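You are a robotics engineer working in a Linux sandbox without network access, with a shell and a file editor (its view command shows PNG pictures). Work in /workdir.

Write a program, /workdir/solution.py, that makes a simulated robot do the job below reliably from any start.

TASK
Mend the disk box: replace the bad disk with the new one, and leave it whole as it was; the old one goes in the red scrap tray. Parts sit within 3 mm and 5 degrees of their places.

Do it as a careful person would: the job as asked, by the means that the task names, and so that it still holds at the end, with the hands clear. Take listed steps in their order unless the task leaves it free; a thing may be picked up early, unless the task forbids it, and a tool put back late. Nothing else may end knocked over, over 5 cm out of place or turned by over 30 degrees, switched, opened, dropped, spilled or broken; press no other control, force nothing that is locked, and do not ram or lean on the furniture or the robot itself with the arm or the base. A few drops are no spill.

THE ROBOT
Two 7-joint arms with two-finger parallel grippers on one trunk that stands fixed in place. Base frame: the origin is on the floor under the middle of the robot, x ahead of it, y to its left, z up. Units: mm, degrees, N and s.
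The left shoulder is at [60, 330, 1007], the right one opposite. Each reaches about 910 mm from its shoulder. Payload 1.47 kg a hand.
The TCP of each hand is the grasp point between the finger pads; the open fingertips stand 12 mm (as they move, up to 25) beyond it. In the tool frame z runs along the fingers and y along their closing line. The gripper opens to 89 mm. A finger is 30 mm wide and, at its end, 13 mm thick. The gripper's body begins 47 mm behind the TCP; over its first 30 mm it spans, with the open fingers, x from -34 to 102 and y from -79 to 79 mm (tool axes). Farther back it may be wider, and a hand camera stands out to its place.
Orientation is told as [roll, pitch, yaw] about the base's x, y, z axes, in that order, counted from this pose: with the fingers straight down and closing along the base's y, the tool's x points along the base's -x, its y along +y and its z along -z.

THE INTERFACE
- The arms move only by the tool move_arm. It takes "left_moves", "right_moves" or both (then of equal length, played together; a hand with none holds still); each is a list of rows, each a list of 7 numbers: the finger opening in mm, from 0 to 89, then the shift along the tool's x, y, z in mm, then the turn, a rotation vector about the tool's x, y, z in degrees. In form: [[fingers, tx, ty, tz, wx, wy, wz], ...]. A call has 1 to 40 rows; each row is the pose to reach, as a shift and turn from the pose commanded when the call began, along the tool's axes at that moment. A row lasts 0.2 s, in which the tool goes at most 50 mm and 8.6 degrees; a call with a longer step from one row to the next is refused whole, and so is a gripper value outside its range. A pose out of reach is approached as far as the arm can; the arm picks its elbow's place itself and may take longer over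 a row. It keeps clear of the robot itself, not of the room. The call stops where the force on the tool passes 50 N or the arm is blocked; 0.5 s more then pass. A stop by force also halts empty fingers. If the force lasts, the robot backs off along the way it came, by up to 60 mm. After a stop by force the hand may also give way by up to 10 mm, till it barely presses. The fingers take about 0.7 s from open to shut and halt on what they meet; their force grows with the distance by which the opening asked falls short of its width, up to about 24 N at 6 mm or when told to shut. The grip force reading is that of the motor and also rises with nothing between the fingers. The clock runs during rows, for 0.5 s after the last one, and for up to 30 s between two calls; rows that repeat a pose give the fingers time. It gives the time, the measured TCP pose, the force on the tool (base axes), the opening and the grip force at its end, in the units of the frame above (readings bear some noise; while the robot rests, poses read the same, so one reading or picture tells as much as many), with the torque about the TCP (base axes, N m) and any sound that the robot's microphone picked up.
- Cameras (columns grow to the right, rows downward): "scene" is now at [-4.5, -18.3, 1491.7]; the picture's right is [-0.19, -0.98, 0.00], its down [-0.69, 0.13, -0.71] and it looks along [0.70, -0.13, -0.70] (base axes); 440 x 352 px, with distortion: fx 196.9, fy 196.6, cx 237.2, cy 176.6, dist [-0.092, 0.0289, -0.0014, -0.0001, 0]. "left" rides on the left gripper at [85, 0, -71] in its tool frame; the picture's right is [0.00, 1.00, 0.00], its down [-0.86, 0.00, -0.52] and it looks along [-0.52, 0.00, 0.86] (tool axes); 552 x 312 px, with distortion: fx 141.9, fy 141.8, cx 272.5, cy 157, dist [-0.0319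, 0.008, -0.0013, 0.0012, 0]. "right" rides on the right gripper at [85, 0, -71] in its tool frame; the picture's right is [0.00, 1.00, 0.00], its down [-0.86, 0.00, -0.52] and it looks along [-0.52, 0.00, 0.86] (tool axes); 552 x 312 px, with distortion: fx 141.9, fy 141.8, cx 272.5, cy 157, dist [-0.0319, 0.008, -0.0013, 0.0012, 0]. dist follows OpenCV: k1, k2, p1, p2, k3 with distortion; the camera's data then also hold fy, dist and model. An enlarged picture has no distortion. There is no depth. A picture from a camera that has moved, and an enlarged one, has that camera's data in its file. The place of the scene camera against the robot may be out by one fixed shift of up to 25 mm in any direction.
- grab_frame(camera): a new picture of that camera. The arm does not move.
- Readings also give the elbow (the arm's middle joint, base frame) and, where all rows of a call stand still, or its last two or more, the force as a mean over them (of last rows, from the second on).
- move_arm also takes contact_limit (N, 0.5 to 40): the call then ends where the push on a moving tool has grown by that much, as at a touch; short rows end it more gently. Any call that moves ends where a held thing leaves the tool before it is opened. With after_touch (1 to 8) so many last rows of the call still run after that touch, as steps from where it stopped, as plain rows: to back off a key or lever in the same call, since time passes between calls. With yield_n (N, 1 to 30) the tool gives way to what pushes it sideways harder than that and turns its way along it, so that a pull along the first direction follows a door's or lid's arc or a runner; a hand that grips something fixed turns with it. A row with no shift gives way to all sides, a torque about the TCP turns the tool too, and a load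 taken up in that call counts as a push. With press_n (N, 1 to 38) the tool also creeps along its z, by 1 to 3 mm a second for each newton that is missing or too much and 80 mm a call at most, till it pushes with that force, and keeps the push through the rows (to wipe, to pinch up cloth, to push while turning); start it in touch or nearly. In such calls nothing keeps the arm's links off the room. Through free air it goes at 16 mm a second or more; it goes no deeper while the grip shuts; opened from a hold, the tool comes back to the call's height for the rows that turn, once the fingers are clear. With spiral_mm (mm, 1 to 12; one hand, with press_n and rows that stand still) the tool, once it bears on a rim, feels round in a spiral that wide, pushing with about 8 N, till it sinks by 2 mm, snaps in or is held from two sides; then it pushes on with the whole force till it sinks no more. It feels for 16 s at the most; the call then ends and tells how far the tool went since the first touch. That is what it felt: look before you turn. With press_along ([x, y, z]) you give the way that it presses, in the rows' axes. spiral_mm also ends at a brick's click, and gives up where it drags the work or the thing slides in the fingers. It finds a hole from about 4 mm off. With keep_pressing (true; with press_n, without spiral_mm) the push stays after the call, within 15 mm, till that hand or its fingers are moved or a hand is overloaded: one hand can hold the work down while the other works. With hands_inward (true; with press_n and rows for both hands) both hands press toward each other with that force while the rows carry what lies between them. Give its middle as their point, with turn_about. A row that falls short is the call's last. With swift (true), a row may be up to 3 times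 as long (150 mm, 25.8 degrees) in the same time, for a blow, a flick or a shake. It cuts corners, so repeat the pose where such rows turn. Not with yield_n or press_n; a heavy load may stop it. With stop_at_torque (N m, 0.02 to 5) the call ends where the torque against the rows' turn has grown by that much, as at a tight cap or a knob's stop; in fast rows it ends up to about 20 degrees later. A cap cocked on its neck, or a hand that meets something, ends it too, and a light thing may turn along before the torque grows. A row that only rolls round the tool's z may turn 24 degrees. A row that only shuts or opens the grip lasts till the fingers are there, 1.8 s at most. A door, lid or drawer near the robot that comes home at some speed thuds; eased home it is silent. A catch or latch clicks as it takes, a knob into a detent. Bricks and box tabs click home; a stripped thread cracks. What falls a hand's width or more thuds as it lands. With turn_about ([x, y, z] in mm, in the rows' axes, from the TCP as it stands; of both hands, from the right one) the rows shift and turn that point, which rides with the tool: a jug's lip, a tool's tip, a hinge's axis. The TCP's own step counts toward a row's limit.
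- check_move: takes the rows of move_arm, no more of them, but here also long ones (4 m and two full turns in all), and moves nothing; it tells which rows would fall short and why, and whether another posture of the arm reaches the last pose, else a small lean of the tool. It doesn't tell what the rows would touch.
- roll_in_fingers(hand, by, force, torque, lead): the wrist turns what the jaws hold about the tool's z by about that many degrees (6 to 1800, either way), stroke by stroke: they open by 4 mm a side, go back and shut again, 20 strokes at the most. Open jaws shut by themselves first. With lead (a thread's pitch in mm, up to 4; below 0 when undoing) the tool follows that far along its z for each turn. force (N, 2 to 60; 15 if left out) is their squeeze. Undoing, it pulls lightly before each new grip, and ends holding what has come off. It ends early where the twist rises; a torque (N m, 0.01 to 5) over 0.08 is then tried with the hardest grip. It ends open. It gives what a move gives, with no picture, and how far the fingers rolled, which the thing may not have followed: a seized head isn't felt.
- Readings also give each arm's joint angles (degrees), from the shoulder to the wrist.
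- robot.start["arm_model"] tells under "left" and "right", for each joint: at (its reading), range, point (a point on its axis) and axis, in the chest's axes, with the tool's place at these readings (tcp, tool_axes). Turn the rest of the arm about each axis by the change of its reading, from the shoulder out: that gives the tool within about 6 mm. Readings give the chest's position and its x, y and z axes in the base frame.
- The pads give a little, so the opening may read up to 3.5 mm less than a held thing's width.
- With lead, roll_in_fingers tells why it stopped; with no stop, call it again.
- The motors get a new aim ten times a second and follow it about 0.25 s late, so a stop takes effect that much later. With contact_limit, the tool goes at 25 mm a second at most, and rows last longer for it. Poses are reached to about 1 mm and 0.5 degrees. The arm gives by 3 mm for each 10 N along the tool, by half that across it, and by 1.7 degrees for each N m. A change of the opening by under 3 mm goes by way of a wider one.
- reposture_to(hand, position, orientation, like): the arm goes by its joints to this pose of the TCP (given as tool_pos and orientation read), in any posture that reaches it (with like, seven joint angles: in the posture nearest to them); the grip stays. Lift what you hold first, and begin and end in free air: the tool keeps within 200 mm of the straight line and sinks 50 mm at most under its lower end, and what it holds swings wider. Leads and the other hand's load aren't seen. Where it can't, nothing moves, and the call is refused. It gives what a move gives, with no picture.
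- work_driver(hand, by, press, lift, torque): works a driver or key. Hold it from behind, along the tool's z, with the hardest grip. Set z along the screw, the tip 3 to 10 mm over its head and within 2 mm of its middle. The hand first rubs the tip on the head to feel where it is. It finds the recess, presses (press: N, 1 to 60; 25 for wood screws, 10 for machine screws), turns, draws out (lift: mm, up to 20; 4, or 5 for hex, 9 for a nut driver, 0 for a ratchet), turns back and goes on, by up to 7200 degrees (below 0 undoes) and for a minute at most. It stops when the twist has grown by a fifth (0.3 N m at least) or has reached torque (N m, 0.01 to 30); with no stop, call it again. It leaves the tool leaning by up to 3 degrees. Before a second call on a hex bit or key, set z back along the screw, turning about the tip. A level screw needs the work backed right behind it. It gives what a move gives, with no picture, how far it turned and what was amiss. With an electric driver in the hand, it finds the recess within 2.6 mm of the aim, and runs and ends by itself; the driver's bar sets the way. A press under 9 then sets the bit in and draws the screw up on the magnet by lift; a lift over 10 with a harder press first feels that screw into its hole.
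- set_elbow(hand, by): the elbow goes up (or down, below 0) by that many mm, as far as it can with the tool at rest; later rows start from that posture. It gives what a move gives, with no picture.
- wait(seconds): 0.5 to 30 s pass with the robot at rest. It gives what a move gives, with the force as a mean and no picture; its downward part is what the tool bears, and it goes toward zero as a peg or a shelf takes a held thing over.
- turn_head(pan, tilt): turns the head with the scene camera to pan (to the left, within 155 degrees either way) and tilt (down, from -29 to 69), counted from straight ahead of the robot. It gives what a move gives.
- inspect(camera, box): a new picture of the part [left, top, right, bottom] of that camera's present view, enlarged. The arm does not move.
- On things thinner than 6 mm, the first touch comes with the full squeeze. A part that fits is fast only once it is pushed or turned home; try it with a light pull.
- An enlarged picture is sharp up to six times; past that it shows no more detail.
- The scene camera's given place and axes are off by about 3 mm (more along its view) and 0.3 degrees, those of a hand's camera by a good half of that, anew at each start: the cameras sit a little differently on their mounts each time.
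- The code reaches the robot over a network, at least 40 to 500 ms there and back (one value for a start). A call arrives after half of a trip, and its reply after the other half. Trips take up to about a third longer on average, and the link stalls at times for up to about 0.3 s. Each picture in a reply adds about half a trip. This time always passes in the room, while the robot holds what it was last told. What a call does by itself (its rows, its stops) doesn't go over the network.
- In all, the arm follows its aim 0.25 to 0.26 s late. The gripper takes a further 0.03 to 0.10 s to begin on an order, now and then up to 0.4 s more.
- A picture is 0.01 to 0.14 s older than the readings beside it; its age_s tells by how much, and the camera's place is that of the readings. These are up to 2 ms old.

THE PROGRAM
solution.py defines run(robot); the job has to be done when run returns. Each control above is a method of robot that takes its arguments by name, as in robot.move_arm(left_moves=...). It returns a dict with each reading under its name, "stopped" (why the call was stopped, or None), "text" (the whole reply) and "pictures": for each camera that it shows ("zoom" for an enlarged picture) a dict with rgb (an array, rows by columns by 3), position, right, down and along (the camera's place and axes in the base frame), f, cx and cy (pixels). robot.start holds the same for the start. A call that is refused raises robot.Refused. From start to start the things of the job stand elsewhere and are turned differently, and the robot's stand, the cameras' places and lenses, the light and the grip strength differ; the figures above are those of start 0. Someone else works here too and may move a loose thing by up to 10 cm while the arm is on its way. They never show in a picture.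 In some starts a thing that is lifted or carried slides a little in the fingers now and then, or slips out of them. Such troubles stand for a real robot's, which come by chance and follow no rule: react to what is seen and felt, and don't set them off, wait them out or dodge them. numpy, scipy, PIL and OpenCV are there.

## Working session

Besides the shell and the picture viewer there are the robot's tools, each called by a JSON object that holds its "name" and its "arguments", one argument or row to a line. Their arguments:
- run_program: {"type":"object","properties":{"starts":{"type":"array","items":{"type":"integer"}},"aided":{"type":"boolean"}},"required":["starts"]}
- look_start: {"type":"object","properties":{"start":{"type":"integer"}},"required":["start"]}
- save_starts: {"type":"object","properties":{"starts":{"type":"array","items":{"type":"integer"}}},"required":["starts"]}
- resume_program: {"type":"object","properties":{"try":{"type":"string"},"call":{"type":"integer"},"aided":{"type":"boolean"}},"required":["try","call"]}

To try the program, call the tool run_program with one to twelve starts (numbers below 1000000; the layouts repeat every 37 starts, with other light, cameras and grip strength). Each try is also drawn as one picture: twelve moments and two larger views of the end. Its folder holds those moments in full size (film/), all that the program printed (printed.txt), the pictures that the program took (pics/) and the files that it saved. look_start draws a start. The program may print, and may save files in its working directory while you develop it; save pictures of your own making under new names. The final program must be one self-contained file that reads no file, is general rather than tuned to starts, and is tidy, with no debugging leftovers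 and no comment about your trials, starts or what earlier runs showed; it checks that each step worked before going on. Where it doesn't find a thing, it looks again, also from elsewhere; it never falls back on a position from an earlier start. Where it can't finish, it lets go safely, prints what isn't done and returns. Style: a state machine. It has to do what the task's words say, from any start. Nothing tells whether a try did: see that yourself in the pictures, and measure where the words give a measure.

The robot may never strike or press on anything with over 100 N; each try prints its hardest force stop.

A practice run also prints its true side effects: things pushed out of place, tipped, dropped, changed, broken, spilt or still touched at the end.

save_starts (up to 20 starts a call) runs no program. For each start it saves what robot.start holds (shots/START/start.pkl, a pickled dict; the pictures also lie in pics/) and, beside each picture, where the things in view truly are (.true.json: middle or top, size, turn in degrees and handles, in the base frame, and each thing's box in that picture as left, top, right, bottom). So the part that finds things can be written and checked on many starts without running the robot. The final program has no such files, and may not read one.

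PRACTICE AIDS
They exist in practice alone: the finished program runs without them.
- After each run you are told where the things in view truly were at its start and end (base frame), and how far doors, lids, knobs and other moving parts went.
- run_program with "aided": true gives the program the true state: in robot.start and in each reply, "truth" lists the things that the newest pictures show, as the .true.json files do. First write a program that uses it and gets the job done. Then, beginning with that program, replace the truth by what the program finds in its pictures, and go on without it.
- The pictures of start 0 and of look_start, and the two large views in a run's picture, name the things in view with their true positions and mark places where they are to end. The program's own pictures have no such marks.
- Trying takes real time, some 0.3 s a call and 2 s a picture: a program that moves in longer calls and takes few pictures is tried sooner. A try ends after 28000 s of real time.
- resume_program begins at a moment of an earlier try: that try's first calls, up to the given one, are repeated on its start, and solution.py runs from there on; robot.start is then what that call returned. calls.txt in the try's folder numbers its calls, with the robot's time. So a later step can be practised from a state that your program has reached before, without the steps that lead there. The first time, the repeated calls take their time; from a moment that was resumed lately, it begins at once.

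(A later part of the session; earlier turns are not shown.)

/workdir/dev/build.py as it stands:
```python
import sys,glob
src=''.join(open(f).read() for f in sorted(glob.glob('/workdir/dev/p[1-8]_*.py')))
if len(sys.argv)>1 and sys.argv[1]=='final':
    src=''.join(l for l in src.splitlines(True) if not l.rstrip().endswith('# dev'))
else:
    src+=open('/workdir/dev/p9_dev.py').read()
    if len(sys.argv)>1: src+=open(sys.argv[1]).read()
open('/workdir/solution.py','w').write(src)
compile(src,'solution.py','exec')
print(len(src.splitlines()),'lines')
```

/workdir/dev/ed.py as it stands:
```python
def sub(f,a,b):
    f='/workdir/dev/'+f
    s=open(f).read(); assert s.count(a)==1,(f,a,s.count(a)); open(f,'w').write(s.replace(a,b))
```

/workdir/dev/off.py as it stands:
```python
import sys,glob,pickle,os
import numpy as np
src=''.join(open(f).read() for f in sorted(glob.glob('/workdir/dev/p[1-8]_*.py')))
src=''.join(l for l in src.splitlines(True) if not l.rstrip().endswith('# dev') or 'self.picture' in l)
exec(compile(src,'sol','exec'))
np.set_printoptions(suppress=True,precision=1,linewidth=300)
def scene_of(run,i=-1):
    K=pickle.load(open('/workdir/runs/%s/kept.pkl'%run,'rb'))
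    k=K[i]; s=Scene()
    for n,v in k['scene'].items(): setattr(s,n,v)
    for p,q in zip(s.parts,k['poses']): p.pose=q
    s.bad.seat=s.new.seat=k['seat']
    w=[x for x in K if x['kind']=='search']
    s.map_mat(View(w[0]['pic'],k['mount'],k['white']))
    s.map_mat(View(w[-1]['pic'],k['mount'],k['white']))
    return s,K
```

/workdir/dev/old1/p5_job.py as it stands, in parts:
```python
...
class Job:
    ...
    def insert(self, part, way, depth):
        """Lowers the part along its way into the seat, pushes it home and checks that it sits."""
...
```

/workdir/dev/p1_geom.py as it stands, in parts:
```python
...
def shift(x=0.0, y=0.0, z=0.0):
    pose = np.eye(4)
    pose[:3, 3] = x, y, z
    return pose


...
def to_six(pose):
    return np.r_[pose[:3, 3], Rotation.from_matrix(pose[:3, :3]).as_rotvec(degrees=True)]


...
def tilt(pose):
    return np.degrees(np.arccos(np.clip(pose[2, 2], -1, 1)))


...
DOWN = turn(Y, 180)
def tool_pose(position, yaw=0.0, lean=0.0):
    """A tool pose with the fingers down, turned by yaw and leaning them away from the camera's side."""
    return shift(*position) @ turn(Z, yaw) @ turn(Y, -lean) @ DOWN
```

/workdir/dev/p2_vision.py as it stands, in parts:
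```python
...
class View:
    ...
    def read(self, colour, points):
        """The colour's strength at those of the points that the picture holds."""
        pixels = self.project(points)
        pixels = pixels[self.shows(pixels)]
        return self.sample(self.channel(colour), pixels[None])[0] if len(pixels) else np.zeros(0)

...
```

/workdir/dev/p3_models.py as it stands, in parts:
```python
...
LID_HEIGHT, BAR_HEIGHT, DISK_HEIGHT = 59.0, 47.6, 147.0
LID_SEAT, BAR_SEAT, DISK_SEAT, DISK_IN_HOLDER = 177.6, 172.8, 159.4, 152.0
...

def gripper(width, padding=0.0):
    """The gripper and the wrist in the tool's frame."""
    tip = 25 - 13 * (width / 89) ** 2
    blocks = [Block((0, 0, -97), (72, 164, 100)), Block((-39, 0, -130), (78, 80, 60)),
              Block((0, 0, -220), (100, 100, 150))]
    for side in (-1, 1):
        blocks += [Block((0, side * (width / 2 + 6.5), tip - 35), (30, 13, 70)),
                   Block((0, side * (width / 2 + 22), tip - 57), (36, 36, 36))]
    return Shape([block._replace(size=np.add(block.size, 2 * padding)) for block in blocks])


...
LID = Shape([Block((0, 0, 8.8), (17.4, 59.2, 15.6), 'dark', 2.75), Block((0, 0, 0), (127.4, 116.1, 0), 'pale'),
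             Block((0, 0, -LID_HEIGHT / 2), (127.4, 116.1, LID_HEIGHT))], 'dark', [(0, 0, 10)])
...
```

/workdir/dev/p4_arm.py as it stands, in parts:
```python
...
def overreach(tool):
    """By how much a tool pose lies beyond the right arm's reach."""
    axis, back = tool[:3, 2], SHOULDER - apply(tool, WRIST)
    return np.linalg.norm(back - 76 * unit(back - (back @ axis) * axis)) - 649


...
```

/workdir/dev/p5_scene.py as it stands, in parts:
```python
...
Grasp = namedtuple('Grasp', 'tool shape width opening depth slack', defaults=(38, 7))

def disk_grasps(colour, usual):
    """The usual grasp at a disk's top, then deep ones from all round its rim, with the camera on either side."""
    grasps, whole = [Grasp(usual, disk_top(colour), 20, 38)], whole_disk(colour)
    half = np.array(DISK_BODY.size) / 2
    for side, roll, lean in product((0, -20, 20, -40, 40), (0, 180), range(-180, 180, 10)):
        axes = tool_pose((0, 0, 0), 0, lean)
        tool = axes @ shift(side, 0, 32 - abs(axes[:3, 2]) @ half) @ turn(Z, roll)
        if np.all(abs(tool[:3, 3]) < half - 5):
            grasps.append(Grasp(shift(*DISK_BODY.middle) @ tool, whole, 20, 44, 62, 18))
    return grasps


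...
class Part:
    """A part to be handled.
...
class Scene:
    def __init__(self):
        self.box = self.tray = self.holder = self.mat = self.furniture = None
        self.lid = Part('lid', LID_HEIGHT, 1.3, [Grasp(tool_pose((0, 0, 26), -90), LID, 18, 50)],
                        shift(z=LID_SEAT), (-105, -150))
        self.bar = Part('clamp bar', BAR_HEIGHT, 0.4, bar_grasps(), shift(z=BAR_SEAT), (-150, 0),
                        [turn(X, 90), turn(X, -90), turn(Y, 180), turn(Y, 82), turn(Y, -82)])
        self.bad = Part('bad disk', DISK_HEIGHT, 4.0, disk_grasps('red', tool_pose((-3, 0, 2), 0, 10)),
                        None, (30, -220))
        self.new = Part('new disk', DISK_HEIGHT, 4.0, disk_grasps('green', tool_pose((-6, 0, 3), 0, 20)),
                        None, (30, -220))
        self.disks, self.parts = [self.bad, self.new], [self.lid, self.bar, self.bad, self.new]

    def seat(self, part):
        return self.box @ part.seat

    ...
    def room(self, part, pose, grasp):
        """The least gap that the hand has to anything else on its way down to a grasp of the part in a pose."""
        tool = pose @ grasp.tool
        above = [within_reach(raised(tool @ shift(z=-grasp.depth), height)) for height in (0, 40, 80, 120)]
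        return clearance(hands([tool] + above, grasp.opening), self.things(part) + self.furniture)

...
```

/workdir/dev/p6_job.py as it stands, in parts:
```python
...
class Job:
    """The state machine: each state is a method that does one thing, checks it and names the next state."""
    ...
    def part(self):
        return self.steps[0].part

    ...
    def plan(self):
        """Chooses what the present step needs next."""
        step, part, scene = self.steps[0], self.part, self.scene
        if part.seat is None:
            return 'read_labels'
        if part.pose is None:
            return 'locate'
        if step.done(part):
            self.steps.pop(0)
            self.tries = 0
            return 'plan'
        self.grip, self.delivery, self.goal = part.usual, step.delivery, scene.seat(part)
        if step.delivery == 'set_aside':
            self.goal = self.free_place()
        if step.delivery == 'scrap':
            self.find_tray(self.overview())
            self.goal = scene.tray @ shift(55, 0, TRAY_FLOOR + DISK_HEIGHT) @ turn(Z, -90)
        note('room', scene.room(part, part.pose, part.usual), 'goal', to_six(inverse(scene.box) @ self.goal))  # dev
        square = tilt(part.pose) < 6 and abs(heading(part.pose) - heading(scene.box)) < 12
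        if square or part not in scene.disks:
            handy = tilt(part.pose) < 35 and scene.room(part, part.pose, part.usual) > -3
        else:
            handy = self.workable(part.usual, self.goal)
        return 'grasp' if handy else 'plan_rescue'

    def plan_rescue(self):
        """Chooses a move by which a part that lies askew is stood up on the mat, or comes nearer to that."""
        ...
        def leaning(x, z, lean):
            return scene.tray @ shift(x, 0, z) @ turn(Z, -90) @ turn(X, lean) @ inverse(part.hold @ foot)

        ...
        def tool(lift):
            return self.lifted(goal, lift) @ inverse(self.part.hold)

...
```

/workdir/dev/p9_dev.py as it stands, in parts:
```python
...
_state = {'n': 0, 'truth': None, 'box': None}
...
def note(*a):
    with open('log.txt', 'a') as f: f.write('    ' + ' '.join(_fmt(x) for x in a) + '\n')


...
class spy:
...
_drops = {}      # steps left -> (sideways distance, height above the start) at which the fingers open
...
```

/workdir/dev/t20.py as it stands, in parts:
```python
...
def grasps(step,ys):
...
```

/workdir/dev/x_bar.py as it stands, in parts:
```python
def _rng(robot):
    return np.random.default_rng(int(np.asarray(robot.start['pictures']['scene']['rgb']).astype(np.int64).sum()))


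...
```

```bash
cd /workdir/dev; cat > /tmp/e.py <<'E'
import sys; sys.path.insert(0,'/workdir/dev')
from ed import sub
sub('p3_models.py','''def gripper(width, padding=0.0):
    """The gripper and the wrist in the tool's frame."""
    tip = 25 - 13 * (width / 89) ** 2
''','''def fingertip(width):
    """How far the fingertips stand beyond the TCP at an opening."""
    return 25 - 13 * (width / 89) ** 2


def gripper(width, padding=0.0):
    """The gripper and the wrist in the tool's frame."""
    tip = fingertip(width)
''')
sub('p5_scene.py','''def disk_grasps(colour, usual):''','''def lid_grasps():
    """The usual grasp across the knob, then others across it and along it, from both sides and leaning."""
    ways = [(-90, 18, 50), (90, 18, 50), (0, 59, 84), (180, 59, 84)]
    return [Grasp(tool_pose((0, 0, 1.5 + abs(lean) / 4), yaw, lean) @ shift(z=-fingertip(width)), LID, width, opening)
            for (yaw, width, opening), lean in product(ways, (0, 15, -15))]


def disk_grasps(colour, usual):''')
sub('p5_scene.py','''        self.lid = Part('lid', LID_HEIGHT, 1.3, [Grasp(tool_pose((0, 0, 26), -90), LID, 18, 50)],
                        shift(z=LID_SEAT), (-105, -150))
''','''        self.lid = Part('lid', LID_HEIGHT, 1.3, lid_grasps(), shift(z=LID_SEAT), (-105, -150))
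''')
sub('p6_job.py','''            handy = tilt(part.pose) < 35 and scene.room(part, part.pose, part.usual) > -3
''','''            handy = (tilt(part.pose) < 35 and scene.room(part, part.pose, part.usual) > -3
                     and overreach(part.pose @ part.usual.tool @ shift(z=-part.usual.depth)) < 2)
''')
E
python3 /tmp/e.py; cat > /tmp/d.py <<'E'
exec(open('/workdir/dev/off.py').read())
s=Scene(); print(to_six(s.lid.usual.tool@DOWN))
for x,y in ((725,-230),(725,-180),(725,-280),(675,-180),(750,-230)):
    s.box=shift(x,y,740)
    print(x,y,[round(overreach(p@part.usual.tool@shift(z=-38)),1) for part,p in ((s.lid,s.seat(s.lid)),(s.bar,s.seat(s.bar)),(s.bad,s.box@shift(0,-24,DISK_SEAT)),(s.new,s.box@shift(50,-135,DISK_IN_HOLDER)))])
E
python3 /tmp/d.py; cat > x_lid.py <<'E'


class LidJob(Job):
    """Takes the lid off and puts it on, again and again, with drops and with unusual grasps."""
    rounds, forced = 0, False

    def plan(self):
        lid, rng = self.scene.lid, self.rng
        if self.rounds == 0:
            self.both = [self.steps[0], self.steps[-1]]
        if self.rounds == 0 or (len(self.steps) == 1 and lid.pose is not None and self.steps[0].done(lid) and self.rounds < 3):
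            self.rounds += 1
            self.steps, self.tries, self.forced = list(self.both), 0, self.rounds == 1
            note('TROUBLE-ROUND', self.rounds)
            if self.rounds > 1:
                _drops[2] = (0, rng.uniform(35, 60))
                _drops[1] = (0, rng.uniform(40, 170))
        state = Job.plan(self)
        if state == 'grasp' and self.forced:
            self.forced = False
            lid.grasps = [lid_grasps()[i] for i in rng.permutation([1, 2, 6, 7, 7, 8])]
            state = self.plan_rescue()
            lid.grasps = [lid.usual] + lid_grasps()[1:]
        return state


def run(robot):
    robot = spy(robot)
    job = _state['job'] = LidJob(robot)
    job.rng = _rng(robot)
    job.run()
E
python3 build.py x_lid.py
```

```text
[ -0.   0.  26.  -0.  -0. -90.]
725 -230 [np.float64(-12.7), np.float64(-17.9), np.float64(-83.0), np.float64(-92.5)]
725 -180 [np.float64(-4.0), np.float64(-9.1), np.float64(-75.2), np.float64(-93.3)]
725 -280 [np.float64(-17.9), np.float64(-23.1), np.float64(-87.0), np.float64(-87.8)]
675 -180 [np.float64(-49.5), np.float64(-55.0), np.float64(-121.9), np.float64(-141.8)]
750 -230 [np.float64(10.5), np.float64(5.6), np.float64(-59.2), np.float64(-68.2)]
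1638 lines
```

{"name": "run_program", "arguments": {
  "starts": [166,170,556,203,207,160,168,528],
  "aided": true
}}

```text
start 166: the program ran to its end; ended at 593 s after 309 calls; force stops 0; side effects: none; picture: runs/039_start166/film.png
truly, at the start (base frame, mm): new disk middle [775.0, -365.0, 818.0], turned -90.0 degrees; disk box lid middle [725.0, -230.0, 897.0], turned -90.0 degrees; scrap tray top [715.0, -72.0, 744.0], turned -90.0 degrees
truly, at the end (base frame, mm): new disk middle [776.0, -365.0, 818.0], turned -91.0 degrees; disk box lid middle [725.0, -230.0, 897.0], turned -90.0 degrees; scrap tray top [715.0, -72.0, 744.0], turned -90.0 degrees; disk box middle [725.0, -230.0, 806.0], turned -90.0 degrees
Trouble in trying to take off the lid: the part slipped out of the fingers.
Trouble in trying to put the lid back: the part slipped out of the fingers.
Trouble in trying to take off the lid: the part slipped out of the fingers.
Trouble in trying to put the lid back: the part slipped out of the fingers.
The disk box is mended.

start 170: the program ran to its end; ended at 621 s after 309 calls; force stops 0; side effects: none; picture: runs/039_start170/film.png
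truly, at the start (base frame, mm): new disk middle [775.0, -365.0, 818.0], turned -90.0 degrees; disk box lid middle [725.0, -230.0, 897.0], turned -90.0 degrees; scrap tray top [715.0, -72.0, 744.0], turned -90.0 degrees
truly, at the end (base frame, mm): new disk middle [775.0, -365.0, 818.0], turned -90.0 degrees; disk box lid middle [725.0, -230.0, 897.0], turned -91.0 degrees; scrap tray top [715.0, -72.0, 744.0], turned -90.0 degrees; disk box middle [725.0, -230.0, 806.0], turned -90.0 degrees
Trouble in trying to take off the lid: the part slipped out of the fingers.
Trouble in trying to take off the lid: the part slipped out of the fingers.
Trouble in trying to put the lid back: the part slipped out of the fingers.
Trouble in trying to take off the lid: the part slipped out of the fingers.
Trouble in trying to put the lid back: the part slipped out of the fingers.
The disk box is mended.

start 556: the program ran to its end; ended at 809 s after 384 calls; force stops 0; side effects: none; picture: runs/039_start556/film.png
truly, at the start (base frame, mm): new disk middle [775.0, -365.0, 818.0], turned -90.0 degrees; disk box lid middle [725.0, -230.0, 897.0], turned -90.0 degrees; scrap tray top [715.0, -72.0, 744.0], turned -90.0 degrees; green lead middle [675.0, 58.0, 743.0]
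truly, at the end (base frame, mm): new disk middle [775.0, -365.0, 818.0], turned -90.0 degrees; disk box lid middle [725.0, -231.0, 897.0], turned -90.0 degrees; scrap tray top [715.0, -72.0, 744.0], turned -90.0 degrees; disk box middle [725.0, -231.0, 806.0], turned -90.0 degrees
Trouble in trying to put the lid back: the lid is not where it was.
Trouble in trying to put the lid back: the lid has slid down in the fingers.
Trouble in trying to take off the lid: the part slipped out of the fingers.
Trouble in trying to put the lid back: the part slipped out of the fingers.
Trouble in trying to take off the lid: the part slipped out of the fingers.
Trouble in trying to put the lid back: the part slipped out of the fingers.
The disk box is mended.

start 203: the program ran to its end; ended at 519 s after 303 calls; force stops 0; side effects: none; picture: runs/039_start203/film.png
truly, at the start (base frame, mm): new disk middle [775.0, -365.0, 818.0], turned -90.0 degrees; disk box lid middle [725.0, -230.0, 897.0], turned -90.0 degrees; scrap tray top [715.0, -72.0, 744.0], turned -90.0 degrees
truly, at the end (base frame, mm): new disk middle [775.0, -365.0, 818.0], turned -90.0 degrees; disk box lid middle [725.0, -231.0, 897.0], turned -90.0 degrees; scrap tray top [715.0, -72.0, 744.0], turned -90.0 degrees; disk box middle [725.0, -231.0, 806.0], turned -90.0 degrees
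Trouble in trying to take off the lid: the part slipped out of the fingers.
Trouble in trying to put the lid back: the part slipped out of the fingers.
Trouble in trying to take off the lid: the part slipped out of the fingers.
Trouble in trying to put the lid back: the part slipped out of the fingers.
The disk box is mended.

start 207: the program ran to its end; ended at 515 s after 284 calls; force stops 0; side effects: none; picture: runs/039_start207/film.png
truly, at the start (base frame, mm): new disk middle [775.0, -365.0, 818.0], turned -90.0 degrees; disk box lid middle [725.0, -230.0, 897.0], turned -90.0 degrees; scrap tray top [715.0, -72.0, 744.0], turned -90.0 degrees; green lead middle [675.0, 58.0, 743.0]; yellow lead middle [675.0, 150.0, 743.0]; red scrap tray middle [715.0, -72.0, 760.0], turned -90.0 degrees; disk box middle [725.0, -230.0, 806.0], turned -90.0 degrees
truly, at the end (base frame, mm): new disk middle [775.0, -365.0, 818.0], turned -90.0 degrees; disk box lid middle [725.0, -230.0, 897.0], turned -90.0 degrees; scrap tray top [715.0, -72.0, 744.0], turned -90.0 degrees; disk box middle [725.0, -230.0, 806.0], turned -90.0 degrees
Trouble in trying to take off the lid: the part slipped out of the fingers.
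Trouble in trying to put the lid back: the part slipped out of the fingers.
Trouble in trying to take off the lid: the part slipped out of the fingers.
Trouble in trying to put the lid back: the part slipped out of the fingers.
The disk box is mended.

start 160: the program ran to its end; ended at 622 s after 349 calls; force stops 0; side effects: none; picture: runs/039_start160/film.png
truly, at the start (base frame, mm): new disk middle [725.0, -315.0, 818.0], turned -90.0 degrees; disk box lid middle [675.0, -180.0, 897.0], turned -90.0 degrees; scrap tray top [665.0, -22.0, 744.0], turned -90.0 degrees
truly, at the end (base frame, mm): new disk middle [725.0, -315.0, 818.0], turned -90.0 degrees; disk box lid middle [675.0, -180.0, 897.0], turned -91.0 degrees; scrap tray top [665.0, -22.0, 744.0], turned -90.0 degrees; disk box middle [675.0, -180.0, 806.0], turned -90.0 degrees
Trouble in trying to take off the lid: the part slipped out of the fingers.
Trouble in trying to put the lid back: the part slipped out of the fingers.
Trouble in trying to put the lid back: the part slipped out of the fingers.
Trouble in trying to take off the lid: the part slipped out of the fingers.
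Trouble in trying to take off the lid: the part slipped out of the fingers.
Trouble in trying to put the lid back: the part slipped out of the fingers.
The disk box is mended.

start 168: the program ran to its end; ended at 562 s after 302 calls; force stops 0; side effects: none; picture: runs/039_start168/film.png
truly, at the start (base frame, mm): new disk middle [725.0, -365.0, 818.0], turned -90.0 degrees; disk box lid middle [675.0, -230.0, 897.0], turned -90.0 degrees; scrap tray top [665.0, -72.0, 744.0], turned -90.0 degrees
truly, at the end (base frame, mm): new disk middle [725.0, -365.0, 818.0], turned -90.0 degrees; disk box lid middle [675.0, -230.0, 897.0], turned -90.0 degrees; scrap tray top [665.0, -72.0, 744.0], turned -90.0 degrees; disk box middle [675.0, -230.0, 806.0], turned -90.0 degrees
Trouble in trying to take off the lid: the part slipped out of the fingers.
Trouble in trying to put the lid back: the part slipped out of the fingers.
Trouble in trying to take off the lid: the part slipped out of the fingers.
Trouble in trying to put the lid back: the part slipped out of the fingers.
The disk box is mended.

start 528: the program ran to its end; ended at 581 s after 286 calls; force stops 0; side effects: none; picture: runs/039_start528/film.png
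truly, at the start (base frame, mm): new disk middle [725.0, -415.0, 818.0], turned -90.0 degrees; disk box lid middle [675.0, -280.0, 897.0], turned -90.0 degrees; scrap tray top [665.0, -122.0, 744.0], turned -90.0 degrees
truly, at the end (base frame, mm): new disk middle [725.0, -415.0, 818.0], turned -90.0 degrees; disk box lid middle [675.0, -280.0, 897.0], turned -91.0 degrees; scrap tray top [665.0, -122.0, 744.0], turned -90.0 degrees; disk box middle [675.0, -280.0, 806.0], turned -91.0 degrees
Trouble in trying to take off the lid: the part slipped out of the fingers.
Trouble in trying to put the lid back: the part slipped out of the fingers.
Trouble in trying to take off the lid: the part slipped out of the fingers.
Trouble in trying to put the lid back: the part slipped out of the fingers.
The disk box is mended.
```

```bash
cd /workdir/dev; ls; cat build.py; python3 build.py final; wc -l ../solution.py; grep -n "note(\|keep(\|spy\|# dev\|truth" ../solution.py; awk 'length>120' ../solution.py | wc -l
```

```text
build.py
ed.py
inside.py
kin.py
lb.sh
lg.sh
lib.py
m1.py
m2.py
mont.py
off.py
old1
old2
old3
old4
old5
p1_geom.py
p2_vision.py
p3_models.py
p4_arm.py
p5_scene.py
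p6_job.py
p9_dev.py
reach.py
sum.py
t1.py
t10.py
t11.py
t12.py
t13.py
t14.py
t15.py
t16.py
t17.py
t18.py
t19.py
t2.py
t20.py
t3.py
t4.py
t5.py
t6.py
t7.py
t8.py
t9.py
tune.py
tune2.py
view.py
vis.py
x_bar.py
x_box.py
x_data.py
x_data2.py
x_drop.py
x_fault.py
x_lid.py
x_pull.py
x_push.py
x_tmp.py
x_tumble.py
import sys,glob
src=''.join(open(f).read() for f in sorted(glob.glob('/workdir/dev/p[1-8]_*.py')))
if len(sys.argv)>1 and sys.argv[1]=='final':
    src=''.join(l for l in src.splitlines(True) if not l.rstrip().endswith('# dev'))
else:
    src+=open('/workdir/dev/p9_dev.py').read()
    if len(sys.argv)>1: src+=open(sys.argv[1]).read()
open('/workdir/solution.py','w').write(src)
compile(src,'solution.py','exec')
print(len(src.splitlines()),'lines')
1489 lines
1489 ../solution.py
0
```

```bash
cd /workdir; sed -n 1,520p solution.py
```

```text
"""Mend the disk box: take off lid and clamp bar, scrap the bad disk, fit the new one, close up.

The right arm does the work. Its hand camera finds each part by fitting a model of the part's edges to
the pictures. Units are mm, degrees and N; a pose is a 4 x 4 matrix, in the base frame unless named otherwise.
"""
from collections import namedtuple
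from contextlib import suppress
from functools import partial
from itertools import islice, product

import cv2
import numpy as np
from scipy.optimize import least_squares
from scipy.spatial.transform import Rotation

X, Y, Z = np.eye(3)


# ---------------------------------------------------------------- poses

def shift(x=0.0, y=0.0, z=0.0):
    pose = np.eye(4)
    pose[:3, 3] = x, y, z
    return pose


def turn(axis, degrees=1.0):
    pose = np.eye(4)
    pose[:3, :3] = Rotation.from_rotvec(np.asarray(axis, float) * degrees, degrees=True).as_matrix()
    return pose


def from_six(six):
    return shift(*six[:3]) @ turn(six[3:])


def to_six(pose):
    return np.r_[pose[:3, 3], Rotation.from_matrix(pose[:3, :3]).as_rotvec(degrees=True)]


def inverse(pose):
    return np.linalg.inv(pose)


def apply(pose, points):
    return np.asarray(points, float) @ pose[:3, :3].T + pose[:3, 3]


def blend(start, end, part):
    """The pose that lies the given part of the way from start to end."""
    return start @ from_six(part * to_six(inverse(start) @ end))


def gap(a, b):
    """Distance and angle between two poses."""
    six = to_six(inverse(a) @ b)
    return np.linalg.norm(six[:3]), np.linalg.norm(six[3:])


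def near(a, b, distance, angle):
    return bool(np.all(np.less(gap(a, b), (distance, angle))))


def heading(pose):
    """The turn of a pose about the vertical, told by its y axis."""
    return np.degrees(np.arctan2(-pose[0, 1], pose[1, 1]))


def tilt(pose):
    return np.degrees(np.arccos(np.clip(pose[2, 2], -1, 1)))


def level(pose):
    return shift(*pose[:3, 3]) @ turn(Z, heading(pose))


def spun(pose, yaw):
    """The pose turned about the vertical through its origin."""
    return shift(*pose[:3, 3]) @ turn(Z, yaw) @ shift(*-pose[:3, 3]) @ pose


def raised(pose, height):
    return shift(z=height) @ pose


def wrap(degrees, period=360.0):
    return (degrees + period / 2) % period - period / 2


def unit(vectors):
    return vectors / np.maximum(np.linalg.norm(vectors, axis=-1, keepdims=True), 1e-9)


DOWN = turn(Y, 180)


def tool_pose(position, yaw=0.0, lean=0.0):
    """A tool pose with the fingers down, turned by yaw and leaning them away from the camera's side."""
    return shift(*position) @ turn(Z, yaw) @ turn(Y, -lean) @ DOWN


# ---------------------------------------------------------------- pictures

class View:
    """One picture with its camera. mount corrects the camera's given place; white is the colour of white."""

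    def __init__(self, picture, mount=np.eye(4), white=(1.0, 1.0, 1.0)):
        self.given = shift(*picture['position'])
        axes = np.column_stack([picture[name] for name in ('right', 'down', 'along')])
        self.given[:3, :3] = Rotation.from_matrix(axes).as_matrix()
        self.mount = mount
        self.focal = np.array([picture['f'], picture.get('fy', picture['f'])])
        self.middle = np.array([picture['cx'], picture['cy']])
        self.dist = picture.get('dist')
        self.rgb = np.asarray(picture['rgb'], np.float32) / np.asarray(white, np.float32)
        self.size = np.array(self.rgb.shape[1::-1])
        self.channels = {}

    @property
    def pose(self):
        return self.given @ self.mount

    @property
    def eye(self):
        return self.pose[:3, 3]

    def project(self, points):
        local = apply(inverse(self.pose), points)
        depth = np.maximum(local[..., 2], 1e-3)
        x, y = np.clip(local[..., 0] / depth, -4, 4), np.clip(local[..., 1] / depth, -4, 4)
        if self.dist is not None:
            k1, k2, p1, p2, k3 = self.dist
            r2 = x * x + y * y
            gain = 1 + r2 * (k1 + r2 * (k2 + r2 * k3))
            x, y = (x * gain + 2 * p1 * x * y + p2 * (r2 + 2 * x * x),
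                    y * gain + 2 * p2 * x * y + p1 * (r2 + 2 * y * y))
        return np.stack([x, y], -1) * self.focal + self.middle

    def at_height(self, pixel, height):
        """Where the ray through a pixel meets a level plane, or None."""
        flat = (np.asarray(pixel, float) - self.middle) / self.focal
        if self.dist is not None:
            flat = cv2.undistortPoints(flat.reshape(1, 1, 2), np.eye(3), np.asarray(self.dist, float)).ravel()
        ray = self.pose[:3, :3] @ np.r_[flat, 1.0]
        reach = (height - self.eye[2]) / ray[2]
        return self.eye + reach * ray if reach > 0 else None

    def shows(self, pixels, margin=2):
        return np.all((pixels >= margin) & (pixels <= self.size - 1 - margin), axis=-1)

    def channel(self, colour):
        """A picture that is high where things have this colour, about 1 above their surroundings."""
        if colour not in self.channels:
            rgb = cv2.GaussianBlur(self.rgb, (0, 0), 0.7)
            r, g, b = np.moveaxis(rgb / np.percentile(rgb.mean(axis=2), 97), 2, 0)
            light = np.sqrt((r + g + b) / 3 + 0.02) * 2
            self.channels[colour] = {
                'any': lambda: 1.3 * np.sqrt(np.dstack([r, g, b]) + 0.02),
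                'dark': lambda: -light,
                'white': lambda: light,
                'pale': lambda: 2 * light + 4 * (r - g),
                'orange': lambda: 4 * np.clip(np.minimum(r - g, g - b), 0, None),
                'green': lambda: 4 * np.clip(g - np.maximum(r, b), 0, None),
                'board': lambda: np.clip(2 * (g - np.maximum(r, b)) / (g + 0.1), 0, 0.7),
                'red': lambda: 3 * np.clip(r - g - abs(g - b), 0, None),
                'tray': lambda: np.clip(2 * (r - g - abs(g - b)) / (r + 0.15), -0.5, None),
                'mat': lambda: (g - r - abs(g - b)) / (g + 0.1),
            }[colour]().astype(np.float32)
        return self.channels[colour]

    @staticmethod
    def sample(image, pixels):
        """The image's values at an array of pixels with two leading axes."""
        return cv2.remap(image, pixels.astype(np.float32), None, cv2.INTER_LINEAR, borderMode=cv2.BORDER_REPLICATE)

    def fall(self, colour, inner, outer):
        """By how much the colour is stronger at the inner pixels than at the outer; with 'any', how they differ."""
        change = self.sample(self.channel(colour), inner) - self.sample(self.channel(colour), outer)
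        return np.linalg.norm(change, axis=-1) if colour == 'any' else change

    def read(self, colour, points):
        """The colour's strength at those of the points that the picture holds."""
        pixels = self.project(points)
        pixels = pixels[self.shows(pixels)]
        return self.sample(self.channel(colour), pixels[None])[0] if len(pixels) else np.zeros(0)

    def patches(self, colour, count):
        """The four corners of each of the largest compact patches of a colour."""
        mask = (self.channel(colour) > 0.25).astype(np.uint8)
        rims = [rim for rim in cv2.findContours(mask, cv2.RETR_LIST, cv2.CHAIN_APPROX_NONE)[0]
                if -cv2.contourArea(rim, True) > max(60, 0.7 * cv2.contourArea(cv2.convexHull(rim)))]
        hulls = sorted(map(cv2.convexHull, rims), key=cv2.contourArea, reverse=True)[:count]
        return [cv2.approxPolyN(hull.astype(np.float32), 4).reshape(4, 2).astype(float)
                for hull in hulls if len(hull) >= 4]

    def spots(self, colour, count):
        """The pixels of the strongest small patches of a colour."""
        image = self.channel(colour)
        width = int(max(9, self.focal[0] / 11)) | 1
        if colour == 'dark':
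            image = cv2.morphologyEx(image, cv2.MORPH_TOPHAT, np.ones((width, width), np.uint8))
        image = cv2.GaussianBlur(image, (0, 0), width / 6)
        rows, columns = np.nonzero(image >= cv2.dilate(image, np.ones((width, width), np.uint8)))
        order = np.argsort(-image[rows, columns])[:count]
        return [(columns[i], rows[i]) for i in order if image[rows[i], columns[i]] > 0.12]


# ---------------------------------------------------------------- models of things

# A block has no outline of its own if its colour is None, and is a flat label if one of its sides is 0.
Block = namedtuple('Block', 'middle size colour bevel', defaults=(None, 0.0))
Outline = namedtuple('Outline', 'points along outward colours')


def hidden_by(blocks, eye, points):
    """Which points are hidden from the eye by the blocks."""
    hidden = np.zeros(len(points), bool)
    rays = eye - points
    rays = np.where(abs(rays) < 1e-6, 1e-6, rays)
    for block in blocks:
        half = np.array(block.size) / 2 - 0.5 * block.bevel - 0.1
        if half.min() > 0:
            a, b = (block.middle - half - points) / rays, (block.middle + half - points) / rays
            hidden |= np.maximum(np.minimum(a, b).max(axis=1), 0) < np.minimum(np.maximum(a, b).min(axis=1), 1)
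    return hidden


def block_edges(block, eye, spacing):
    """Points on the edges that bound a block as the eye sees it, with each edge's way and its outward side."""
    middle, half = np.array(block.middle, float), np.array(block.size, float) / 2
    faces = half == 0 if half.min() == 0 else half > 0

    def facing(axis, side):
        return faces[axis] and side * (eye[axis] - middle[axis]) > half[axis] - block.bevel

    for axis in range(3):
        i, j = (axis + 1) % 3, (axis + 2) % 3
        length = half[axis] - block.bevel - 1.5
        if length <= 0:
            continue
        along = np.eye(3)[axis]
        steps = np.linspace(-length, length, max(3, int(2 * length / spacing) + 1))
        for side_i, side_j in ((1, 1), (1, -1), (-1, 1), (-1, -1)):
            seen_i, seen_j = facing(i, side_i), facing(j, side_j)
            if seen_i == seen_j:
                continue
            corner = side_i * np.eye(3)[i] + side_j * np.eye(3)[j]
            points = middle + corner * (half - block.bevel) + steps[:, None] * along
            outward = unit(np.cross(along, points - eye))
            outward *= np.sign(outward @ (corner * half))[:, None]
            yield points + block.bevel * outward, np.tile(along, (len(steps), 1)), outward


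class Shape:
    """A thing made of blocks. In a search, patches of key_colour are taken to lie within spread of a key point."""

    def __init__(self, blocks, key_colour=None, keys=(), spread=10.0):
        self.blocks, self.key_colour, self.keys, self.spread = list(blocks), key_colour, list(keys), spread

    def seen(self, pose, view, points, screens):
        """Which of some points in the thing's own frame the view can show; screens are (shape, pose) pairs."""
        points = apply(pose, points)
        keep = view.shows(view.project(points), 4)
        points += 0.5 * unit(view.eye - points)
        for shape, place in [(self, pose), *screens]:
            keep &= ~hidden_by(shape.blocks, apply(inverse(place), view.eye), apply(inverse(place), points))
        return keep

    def outline(self, pose, view, screens=(), spacing=3.0):
        """The edge points that the view can show, in the thing's own frame."""
        eye = apply(inverse(pose), view.eye)
        edges = [(*edge, [block.colour] * len(edge[0])) for block in self.blocks if block.colour
                 for edge in block_edges(block, eye, spacing)]
        if not edges:
            return Outline(*np.zeros((3, 0, 3)), np.zeros(0, str))
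        points, along, outward, colours = map(np.concatenate, zip(*edges))
        keep = self.seen(pose, view, points, screens)
        for colour in set(colours) - {'any'}:
            alike = [block for block in self.blocks if block.colour == colour]
            keep &= (colours != colour) | ~hidden_by(alike, eye, points + 1.5 * outward + 150 * unit(points - eye))
        return Outline(points[keep], along[keep], outward[keep], colours[keep])

    def corners(self):
        signs = np.array([(x, y, z) for x in (-1, 1) for y in (-1, 1) for z in (-1, 1)])
        return np.concatenate([block.middle + signs * block.size / 2 for block in self.blocks])

    def marks(self):
        """The corners of the blocks that have an outline."""
        return Shape([block for block in self.blocks if block.colour]).corners()

    def placed(self, x=0.0, y=0.0, z=0.0):
        return [block._replace(middle=np.add(block.middle, (x, y, z))) for block in self.blocks]


def solids(things):
    """The middles and the half edges of the solid blocks of (shape, pose) pairs."""
    rows = [(apply(pose, block.middle), (pose[:3, :3] * block.size).T / 2)
            for shape, pose in things for block in shape.blocks if min(block.size) > 0]
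    return map(np.array, zip(*rows))


def heights(things):
    """The heights of all corners of a list of (shape, pose) pairs."""
    return np.concatenate([apply(pose, shape.corners())[:, 2] for shape, pose in things])


def clearance(things, others):
    """About the least gap between two lists of (shape, pose) pairs; below 0 where they overlap."""
    (middles, edges), (other_middles, other_edges) = solids(things), solids(others)
    a, b = np.broadcast_arrays(edges[:, None], other_edges[None])
    crossed = np.cross(a[:, :, :, None], b[:, :, None]).reshape(*a.shape[:2], 9, 3)
    axes = unit(np.concatenate([a, b, crossed + 1e-6], axis=2))
    apart = abs(np.einsum('nmak,nmk->nma', axes, middles[:, None] - other_middles))
    spans = abs(np.einsum('nmak,nmek->nmae', axes, np.concatenate([a, b], axis=2))).sum(axis=3)
    return (apart - spans).max(axis=2).min()


# ---------------------------------------------------------------- fitting models to pictures

Fit = namedtuple('Fit', 'pose quality')
NO_FIT = Fit(None, 0.0)


def contrast(shape, pose, view, offsets, reach, screens=()):
    """How well the shape's outline parts its colours from their surroundings, for each offset of the pose."""
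    outline = shape.outline(pose, view, screens, spacing=max(3.0, 2 * reach))
    if len(outline.points) < 8:
        return np.zeros(len(offsets))
    total = np.zeros(len(offsets))
    for colour in set(outline.colours):
        points, outward = (part[outline.colours == colour] for part in (outline.points, outline.outward))
        inner, outer = (view.project(offsets[:, None] + apply(pose, points + way * outward)) for way in (-reach, reach))
        total += np.clip(view.fall(colour, inner, outer), -0.3, 0.7).sum(axis=1)
    return total / (len(outline.points) + 8)


def grid(radius, step, a=X, b=Y):
    steps = np.arange(-np.ceil(radius / step), np.ceil(radius / step) + 1) * step
    return np.array([i * a + j * b for i in steps for j in steps])


def best_of(shape, poses, views, offsets, reach, screens=()):
    """The best match among the poses, each tried at all of the offsets."""
    best = Fit(poses[0], -np.inf)
    for pose in poses:
        scores = np.mean([contrast(shape, pose, view, offsets, reach, screens) for view in views], axis=0)
        if scores.max() > best.quality:
            best = Fit(shift(*offsets[scores.argmax()]) @ pose, scores.max())
    return best


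Match = namedtuple('Match', 'view points pixels normals scale expected')


def match_edges(shape, pose, view, reach, screens):
    """For each point of the outline, the edge in the picture that lies within reach (mm) of it."""
    outline = shape.outline(pose, view, screens)
    if not len(outline.points):
        return None
    points = apply(pose, outline.points)
    pixels = view.project(points)
    normals = unit(view.project(apply(pose, outline.points + 0.5 * outline.along)) - pixels)[:, ::-1] * (1, -1)
    scale = np.sum((view.project(apply(pose, outline.points + outline.outward)) - pixels) * normals, axis=1)
    normals, scale = normals * np.sign(scale)[:, None], abs(scale)
    span = np.maximum(reach * scale, 2.0)
    steps = np.arange(-np.ceil(span.max()) - 1, np.ceil(span.max()) + 1.1, 0.5)
    inner, outer = (pixels[:, None] + (steps + side)[:, None] * normals[:, None] for side in (-1, 1))
    falls = np.zeros((len(points), len(steps)))
    for colour in set(outline.colours):
        own = outline.colours == colour
        falls[own] = view.fall(colour, inner[own], outer[own])
    peaks = (falls >= np.roll(falls, 1, 1)) & (falls > np.roll(falls, -1, 1)) & (abs(steps) <= span[:, None])
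    best = np.argmax(falls * peaks * np.exp(-0.7 * (steps / span[:, None]) ** 2), axis=1).clip(1, len(steps) - 2)
    before, top, after = (falls[np.arange(len(points)), best + k] for k in (-1, 0, 1))
    found = peaks[np.arange(len(points)), best] & (top > 0.09)
    offset = steps[best] + 0.25 * (before - after) / np.minimum(before - 2 * top + after, -1e-6)
    return Match(view, outline.points[found], (pixels + offset[:, None] * normals)[found], normals[found],
                 scale[found], len(points))


def misfit(match, pose):
    """How far the matched edges lie from the outline, in units of what is to be expected."""
    apart = np.sum((match.view.project(apply(pose, match.points)) - match.pixels) * match.normals, axis=1)
    return apart / np.hypot(0.3, 0.2 * match.scale)


def fit(shape, pose, views, freedom, reach=3.0, screens=(), frame=None, mount_freedom=None):
    """Fits the shape's pose to the views.

    freedom tells how far the pose may be off along and about the axes of frame (its own if left out).
    With mount_freedom the camera's mount is fitted too, and set in the views.
    """
    frame = pose if frame is None else frame
    rest, mount = inverse(frame) @ pose, views[0].mount
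    freedom = np.r_[freedom, np.zeros(6) if mount_freedom is None else mount_freedom]
    free = freedom > 0

    def place(values):
        change = np.zeros(12)
        change[free] = values * freedom[free]
        if mount_freedom is not None:
            for view in views:
                view.mount = mount @ from_six(change[6:])
        return frame @ from_six(change[:6]) @ rest

    def residuals(values):
        placed = place(values)
        errors = np.concatenate([misfit(match, placed) for match in matches])
        return np.r_[np.sign(errors) * softness * np.sqrt(np.log1p((errors / softness) ** 2)), 2 * values]

    values = np.zeros(free.sum())
    for span, softness in ((reach, reach * 1.5), (reach * 0.6, reach), (1.2, 1.5), (0.8, 1.0)):
        matches = [match for view in views if (match := match_edges(shape, place(values), view, span, screens))]
        if sum(len(match.points) for match in matches) < 12:
            return Fit(place(values * 0), 0.0)
        values = least_squares(residuals, values, diff_step=1e-3, max_nfev=12).x
    pose = place(values)
    good = sum(np.sum(abs(misfit(match, pose)) < 2.5) for match in matches)
    return Fit(pose, good / (sum(match.expected for match in matches) + 4))


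def best_first(fits):
    return sorted(fits, key=lambda found: -found.quality)


def search(shape, views, rest, yaws, rises, allowed):
    """The likeliest poses of an upright shape in wide views; it lies as high as rest, or higher by one of rises."""
    view, found = views[0], []
    spread = grid(shape.spread, 4 + shape.spread / 10)
    for pixel, key in product(view.spots(shape.key_colour, 30), apply(rest, shape.keys)):
        points = [view.at_height(pixel, key[2] + rise) for rise in rises]
        points = [point for point in points if point is not None and allowed(point)]
        if points:
            point = points[len(points) // 2]
            poses = [shift(*point) @ turn(Z, yaw) @ shift(*-key) @ rest for yaw in yaws]
            found.append(best_of(shape, poses, views, np.concatenate([other - point + spread for other in points]), 4))
    return best_first(narrow(shape, pose, views, 8, 8) for pose, _ in best_first(found)[:5])


def narrow(shape, pose, views, radius, angle, screens=()):
    """The best match within a radius and a turn about the vertical from a pose."""
    reach = max(1.5, np.linalg.norm(views[0].eye - pose[:3, 3]) / views[0].focal[0], radius / 25)
    poses = [spun(pose, yaw) for yaw in np.linspace(-angle, angle, 2 * int(np.ceil(angle / 2.5)) + 1)]
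    return best_of(shape, poses, views, grid(radius, reach), reach, screens)


def label_poses(shape, view):
    """The poses in which one of the shape's coloured labels would cover a four-cornered patch of an enlarged view."""
    lens = np.array([[view.focal[0], 0, view.middle[0]], [0, view.focal[1], view.middle[1]], [0, 0, 1]])
    for label in shape.blocks:
        if label.colour not in ('red', 'green', 'board'):
            continue
        a, b = np.diag(label.size)[np.array(label.size) > 0] / 2
        corners = label.middle + np.array([a + b, a - b, -a - b, b - a])
        for patch, way, roll in product(view.patches(label.colour, 5), (1, -1), range(4)):
            _, turns, shifts, errors = cv2.solvePnPGeneric(corners, np.roll(patch[::way], roll, 0), lens, None,
                                                           flags=cv2.SOLVEPNP_IPPE)
            for rotation, place, error in zip(turns, shifts, errors):
                if error < 3 and np.isfinite(rotation).all():
                    pose = view.pose @ from_six(np.r_[place.ravel(), np.degrees(rotation.ravel())])
                    if not hidden_by(shape.blocks, apply(inverse(pose), view.eye), corners.mean(axis=0)[None]).any():
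                        yield pose


def labelled(shape, pose, views, screens):
    """Whether the shape's red or green labels, if it has any, are seen to have their colour."""
    labels, colours = [block for block in shape.blocks if block.colour in ('red', 'green')], []
    for label, view in product(labels, views):
        points = label.middle + grid(0.4, 0.1, *np.diag(label.size)[np.array(label.size) > 0])
        colours.extend(view.read(label.colour, apply(pose, points[shape.seen(pose, view, points, screens)])))
    return not labels or np.sum(np.array(colours) > 0.25) > 0.45 * len(colours)


def recognise(shape, views, guesses, allowed, screens):
    """The best fit of a shape in enlarged views, starting from the guesses and from what its labels tell."""
    poses = [pose for view in views for pose in label_poses(shape, view) if allowed(pose)]
    told = best_first(best_of(shape, [pose], views, grid(3, 3), 3.0, screens) for pose in poses)
    fits = [fit(shape, pose, views, [10] * 6, 8, screens) for pose in guesses + [pose for pose, _ in told[:8]]]
    fits = best_first(found for found in fits if allowed(found.pose) and labelled(shape, found.pose, views, screens))
    fits = [fit(shape, pose, views, [5] * 6, 3, screens) for pose, _ in fits[:3]]
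    return best_first(fits + [NO_FIT])[0]

# ---------------------------------------------------------------- the parts

# The box's frame lies on the bench under its middle, with x from its front to its back. The frames of lid,
# bar and disks lie in the middle of their top faces, with the box's axes when they are in their seats.
LID_HEIGHT, BAR_HEIGHT, DISK_HEIGHT = 59.0, 47.6, 147.0
LID_SEAT, BAR_SEAT, DISK_SEAT, DISK_IN_HOLDER = 177.6, 172.8, 159.4, 152.0
TRAY_FLOOR, BENCH_RIM = 4.0, 18.0
SLOTS = (24.0, -24.0)
DISK_BODY = Block((0, 0, -DISK_HEIGHT / 2), (102, 20, DISK_HEIGHT))
DISK_BOARD = Block((0, 8.9, -117), (90, 0, 50), 'board')


def disk_top(colour):
    """A disk, told by the two labels on its top."""
    labels = [Block((x, 0, 0), (30.2, 16.1, 0), colour) for x in (-31, 31)]
    return Shape([DISK_BODY] + labels, colour, [label.middle for label in labels])


def whole_disk(colour):
    """A disk, told by its outline, its circuit board and all of its labels."""
    body = Block((0, 0, -73.9), (101.3, 17.8, 146.8), 'any')
    type_plate = Block((0, -8.9, -91), (80.6, 0, 86), 'any')
    stickers = [Block((0, y, -18.1), (45.3, 0, 24.7), colour) for y in (-10.3, 10.3)]
    return Shape([body, DISK_BOARD, type_plate] + stickers + disk_top(colour).blocks[1:])


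def right_way_round(disk, pose, views, screens):
    """Of a disk's pose and its twin, turned half round, the one that puts the circuit board where it shows.

    Where it shows in neither, it is on the left, as in the holder and in the box.
    """
    points = DISK_BOARD.middle + grid(20, 4, 2 * X, Z)

    def shown(pose, view):
        green = view.read('board', apply(pose, points[disk.seen(pose, view, points, screens)]))
        return np.sum(green - 0.05) * abs(unit(view.eye - apply(pose, DISK_BOARD.middle)) @ pose[:3, 1])

    return max(pose, pose @ turn(Z, 180), key=lambda pose: sum(shown(pose, view) for view in views) + pose[1, 1])
```

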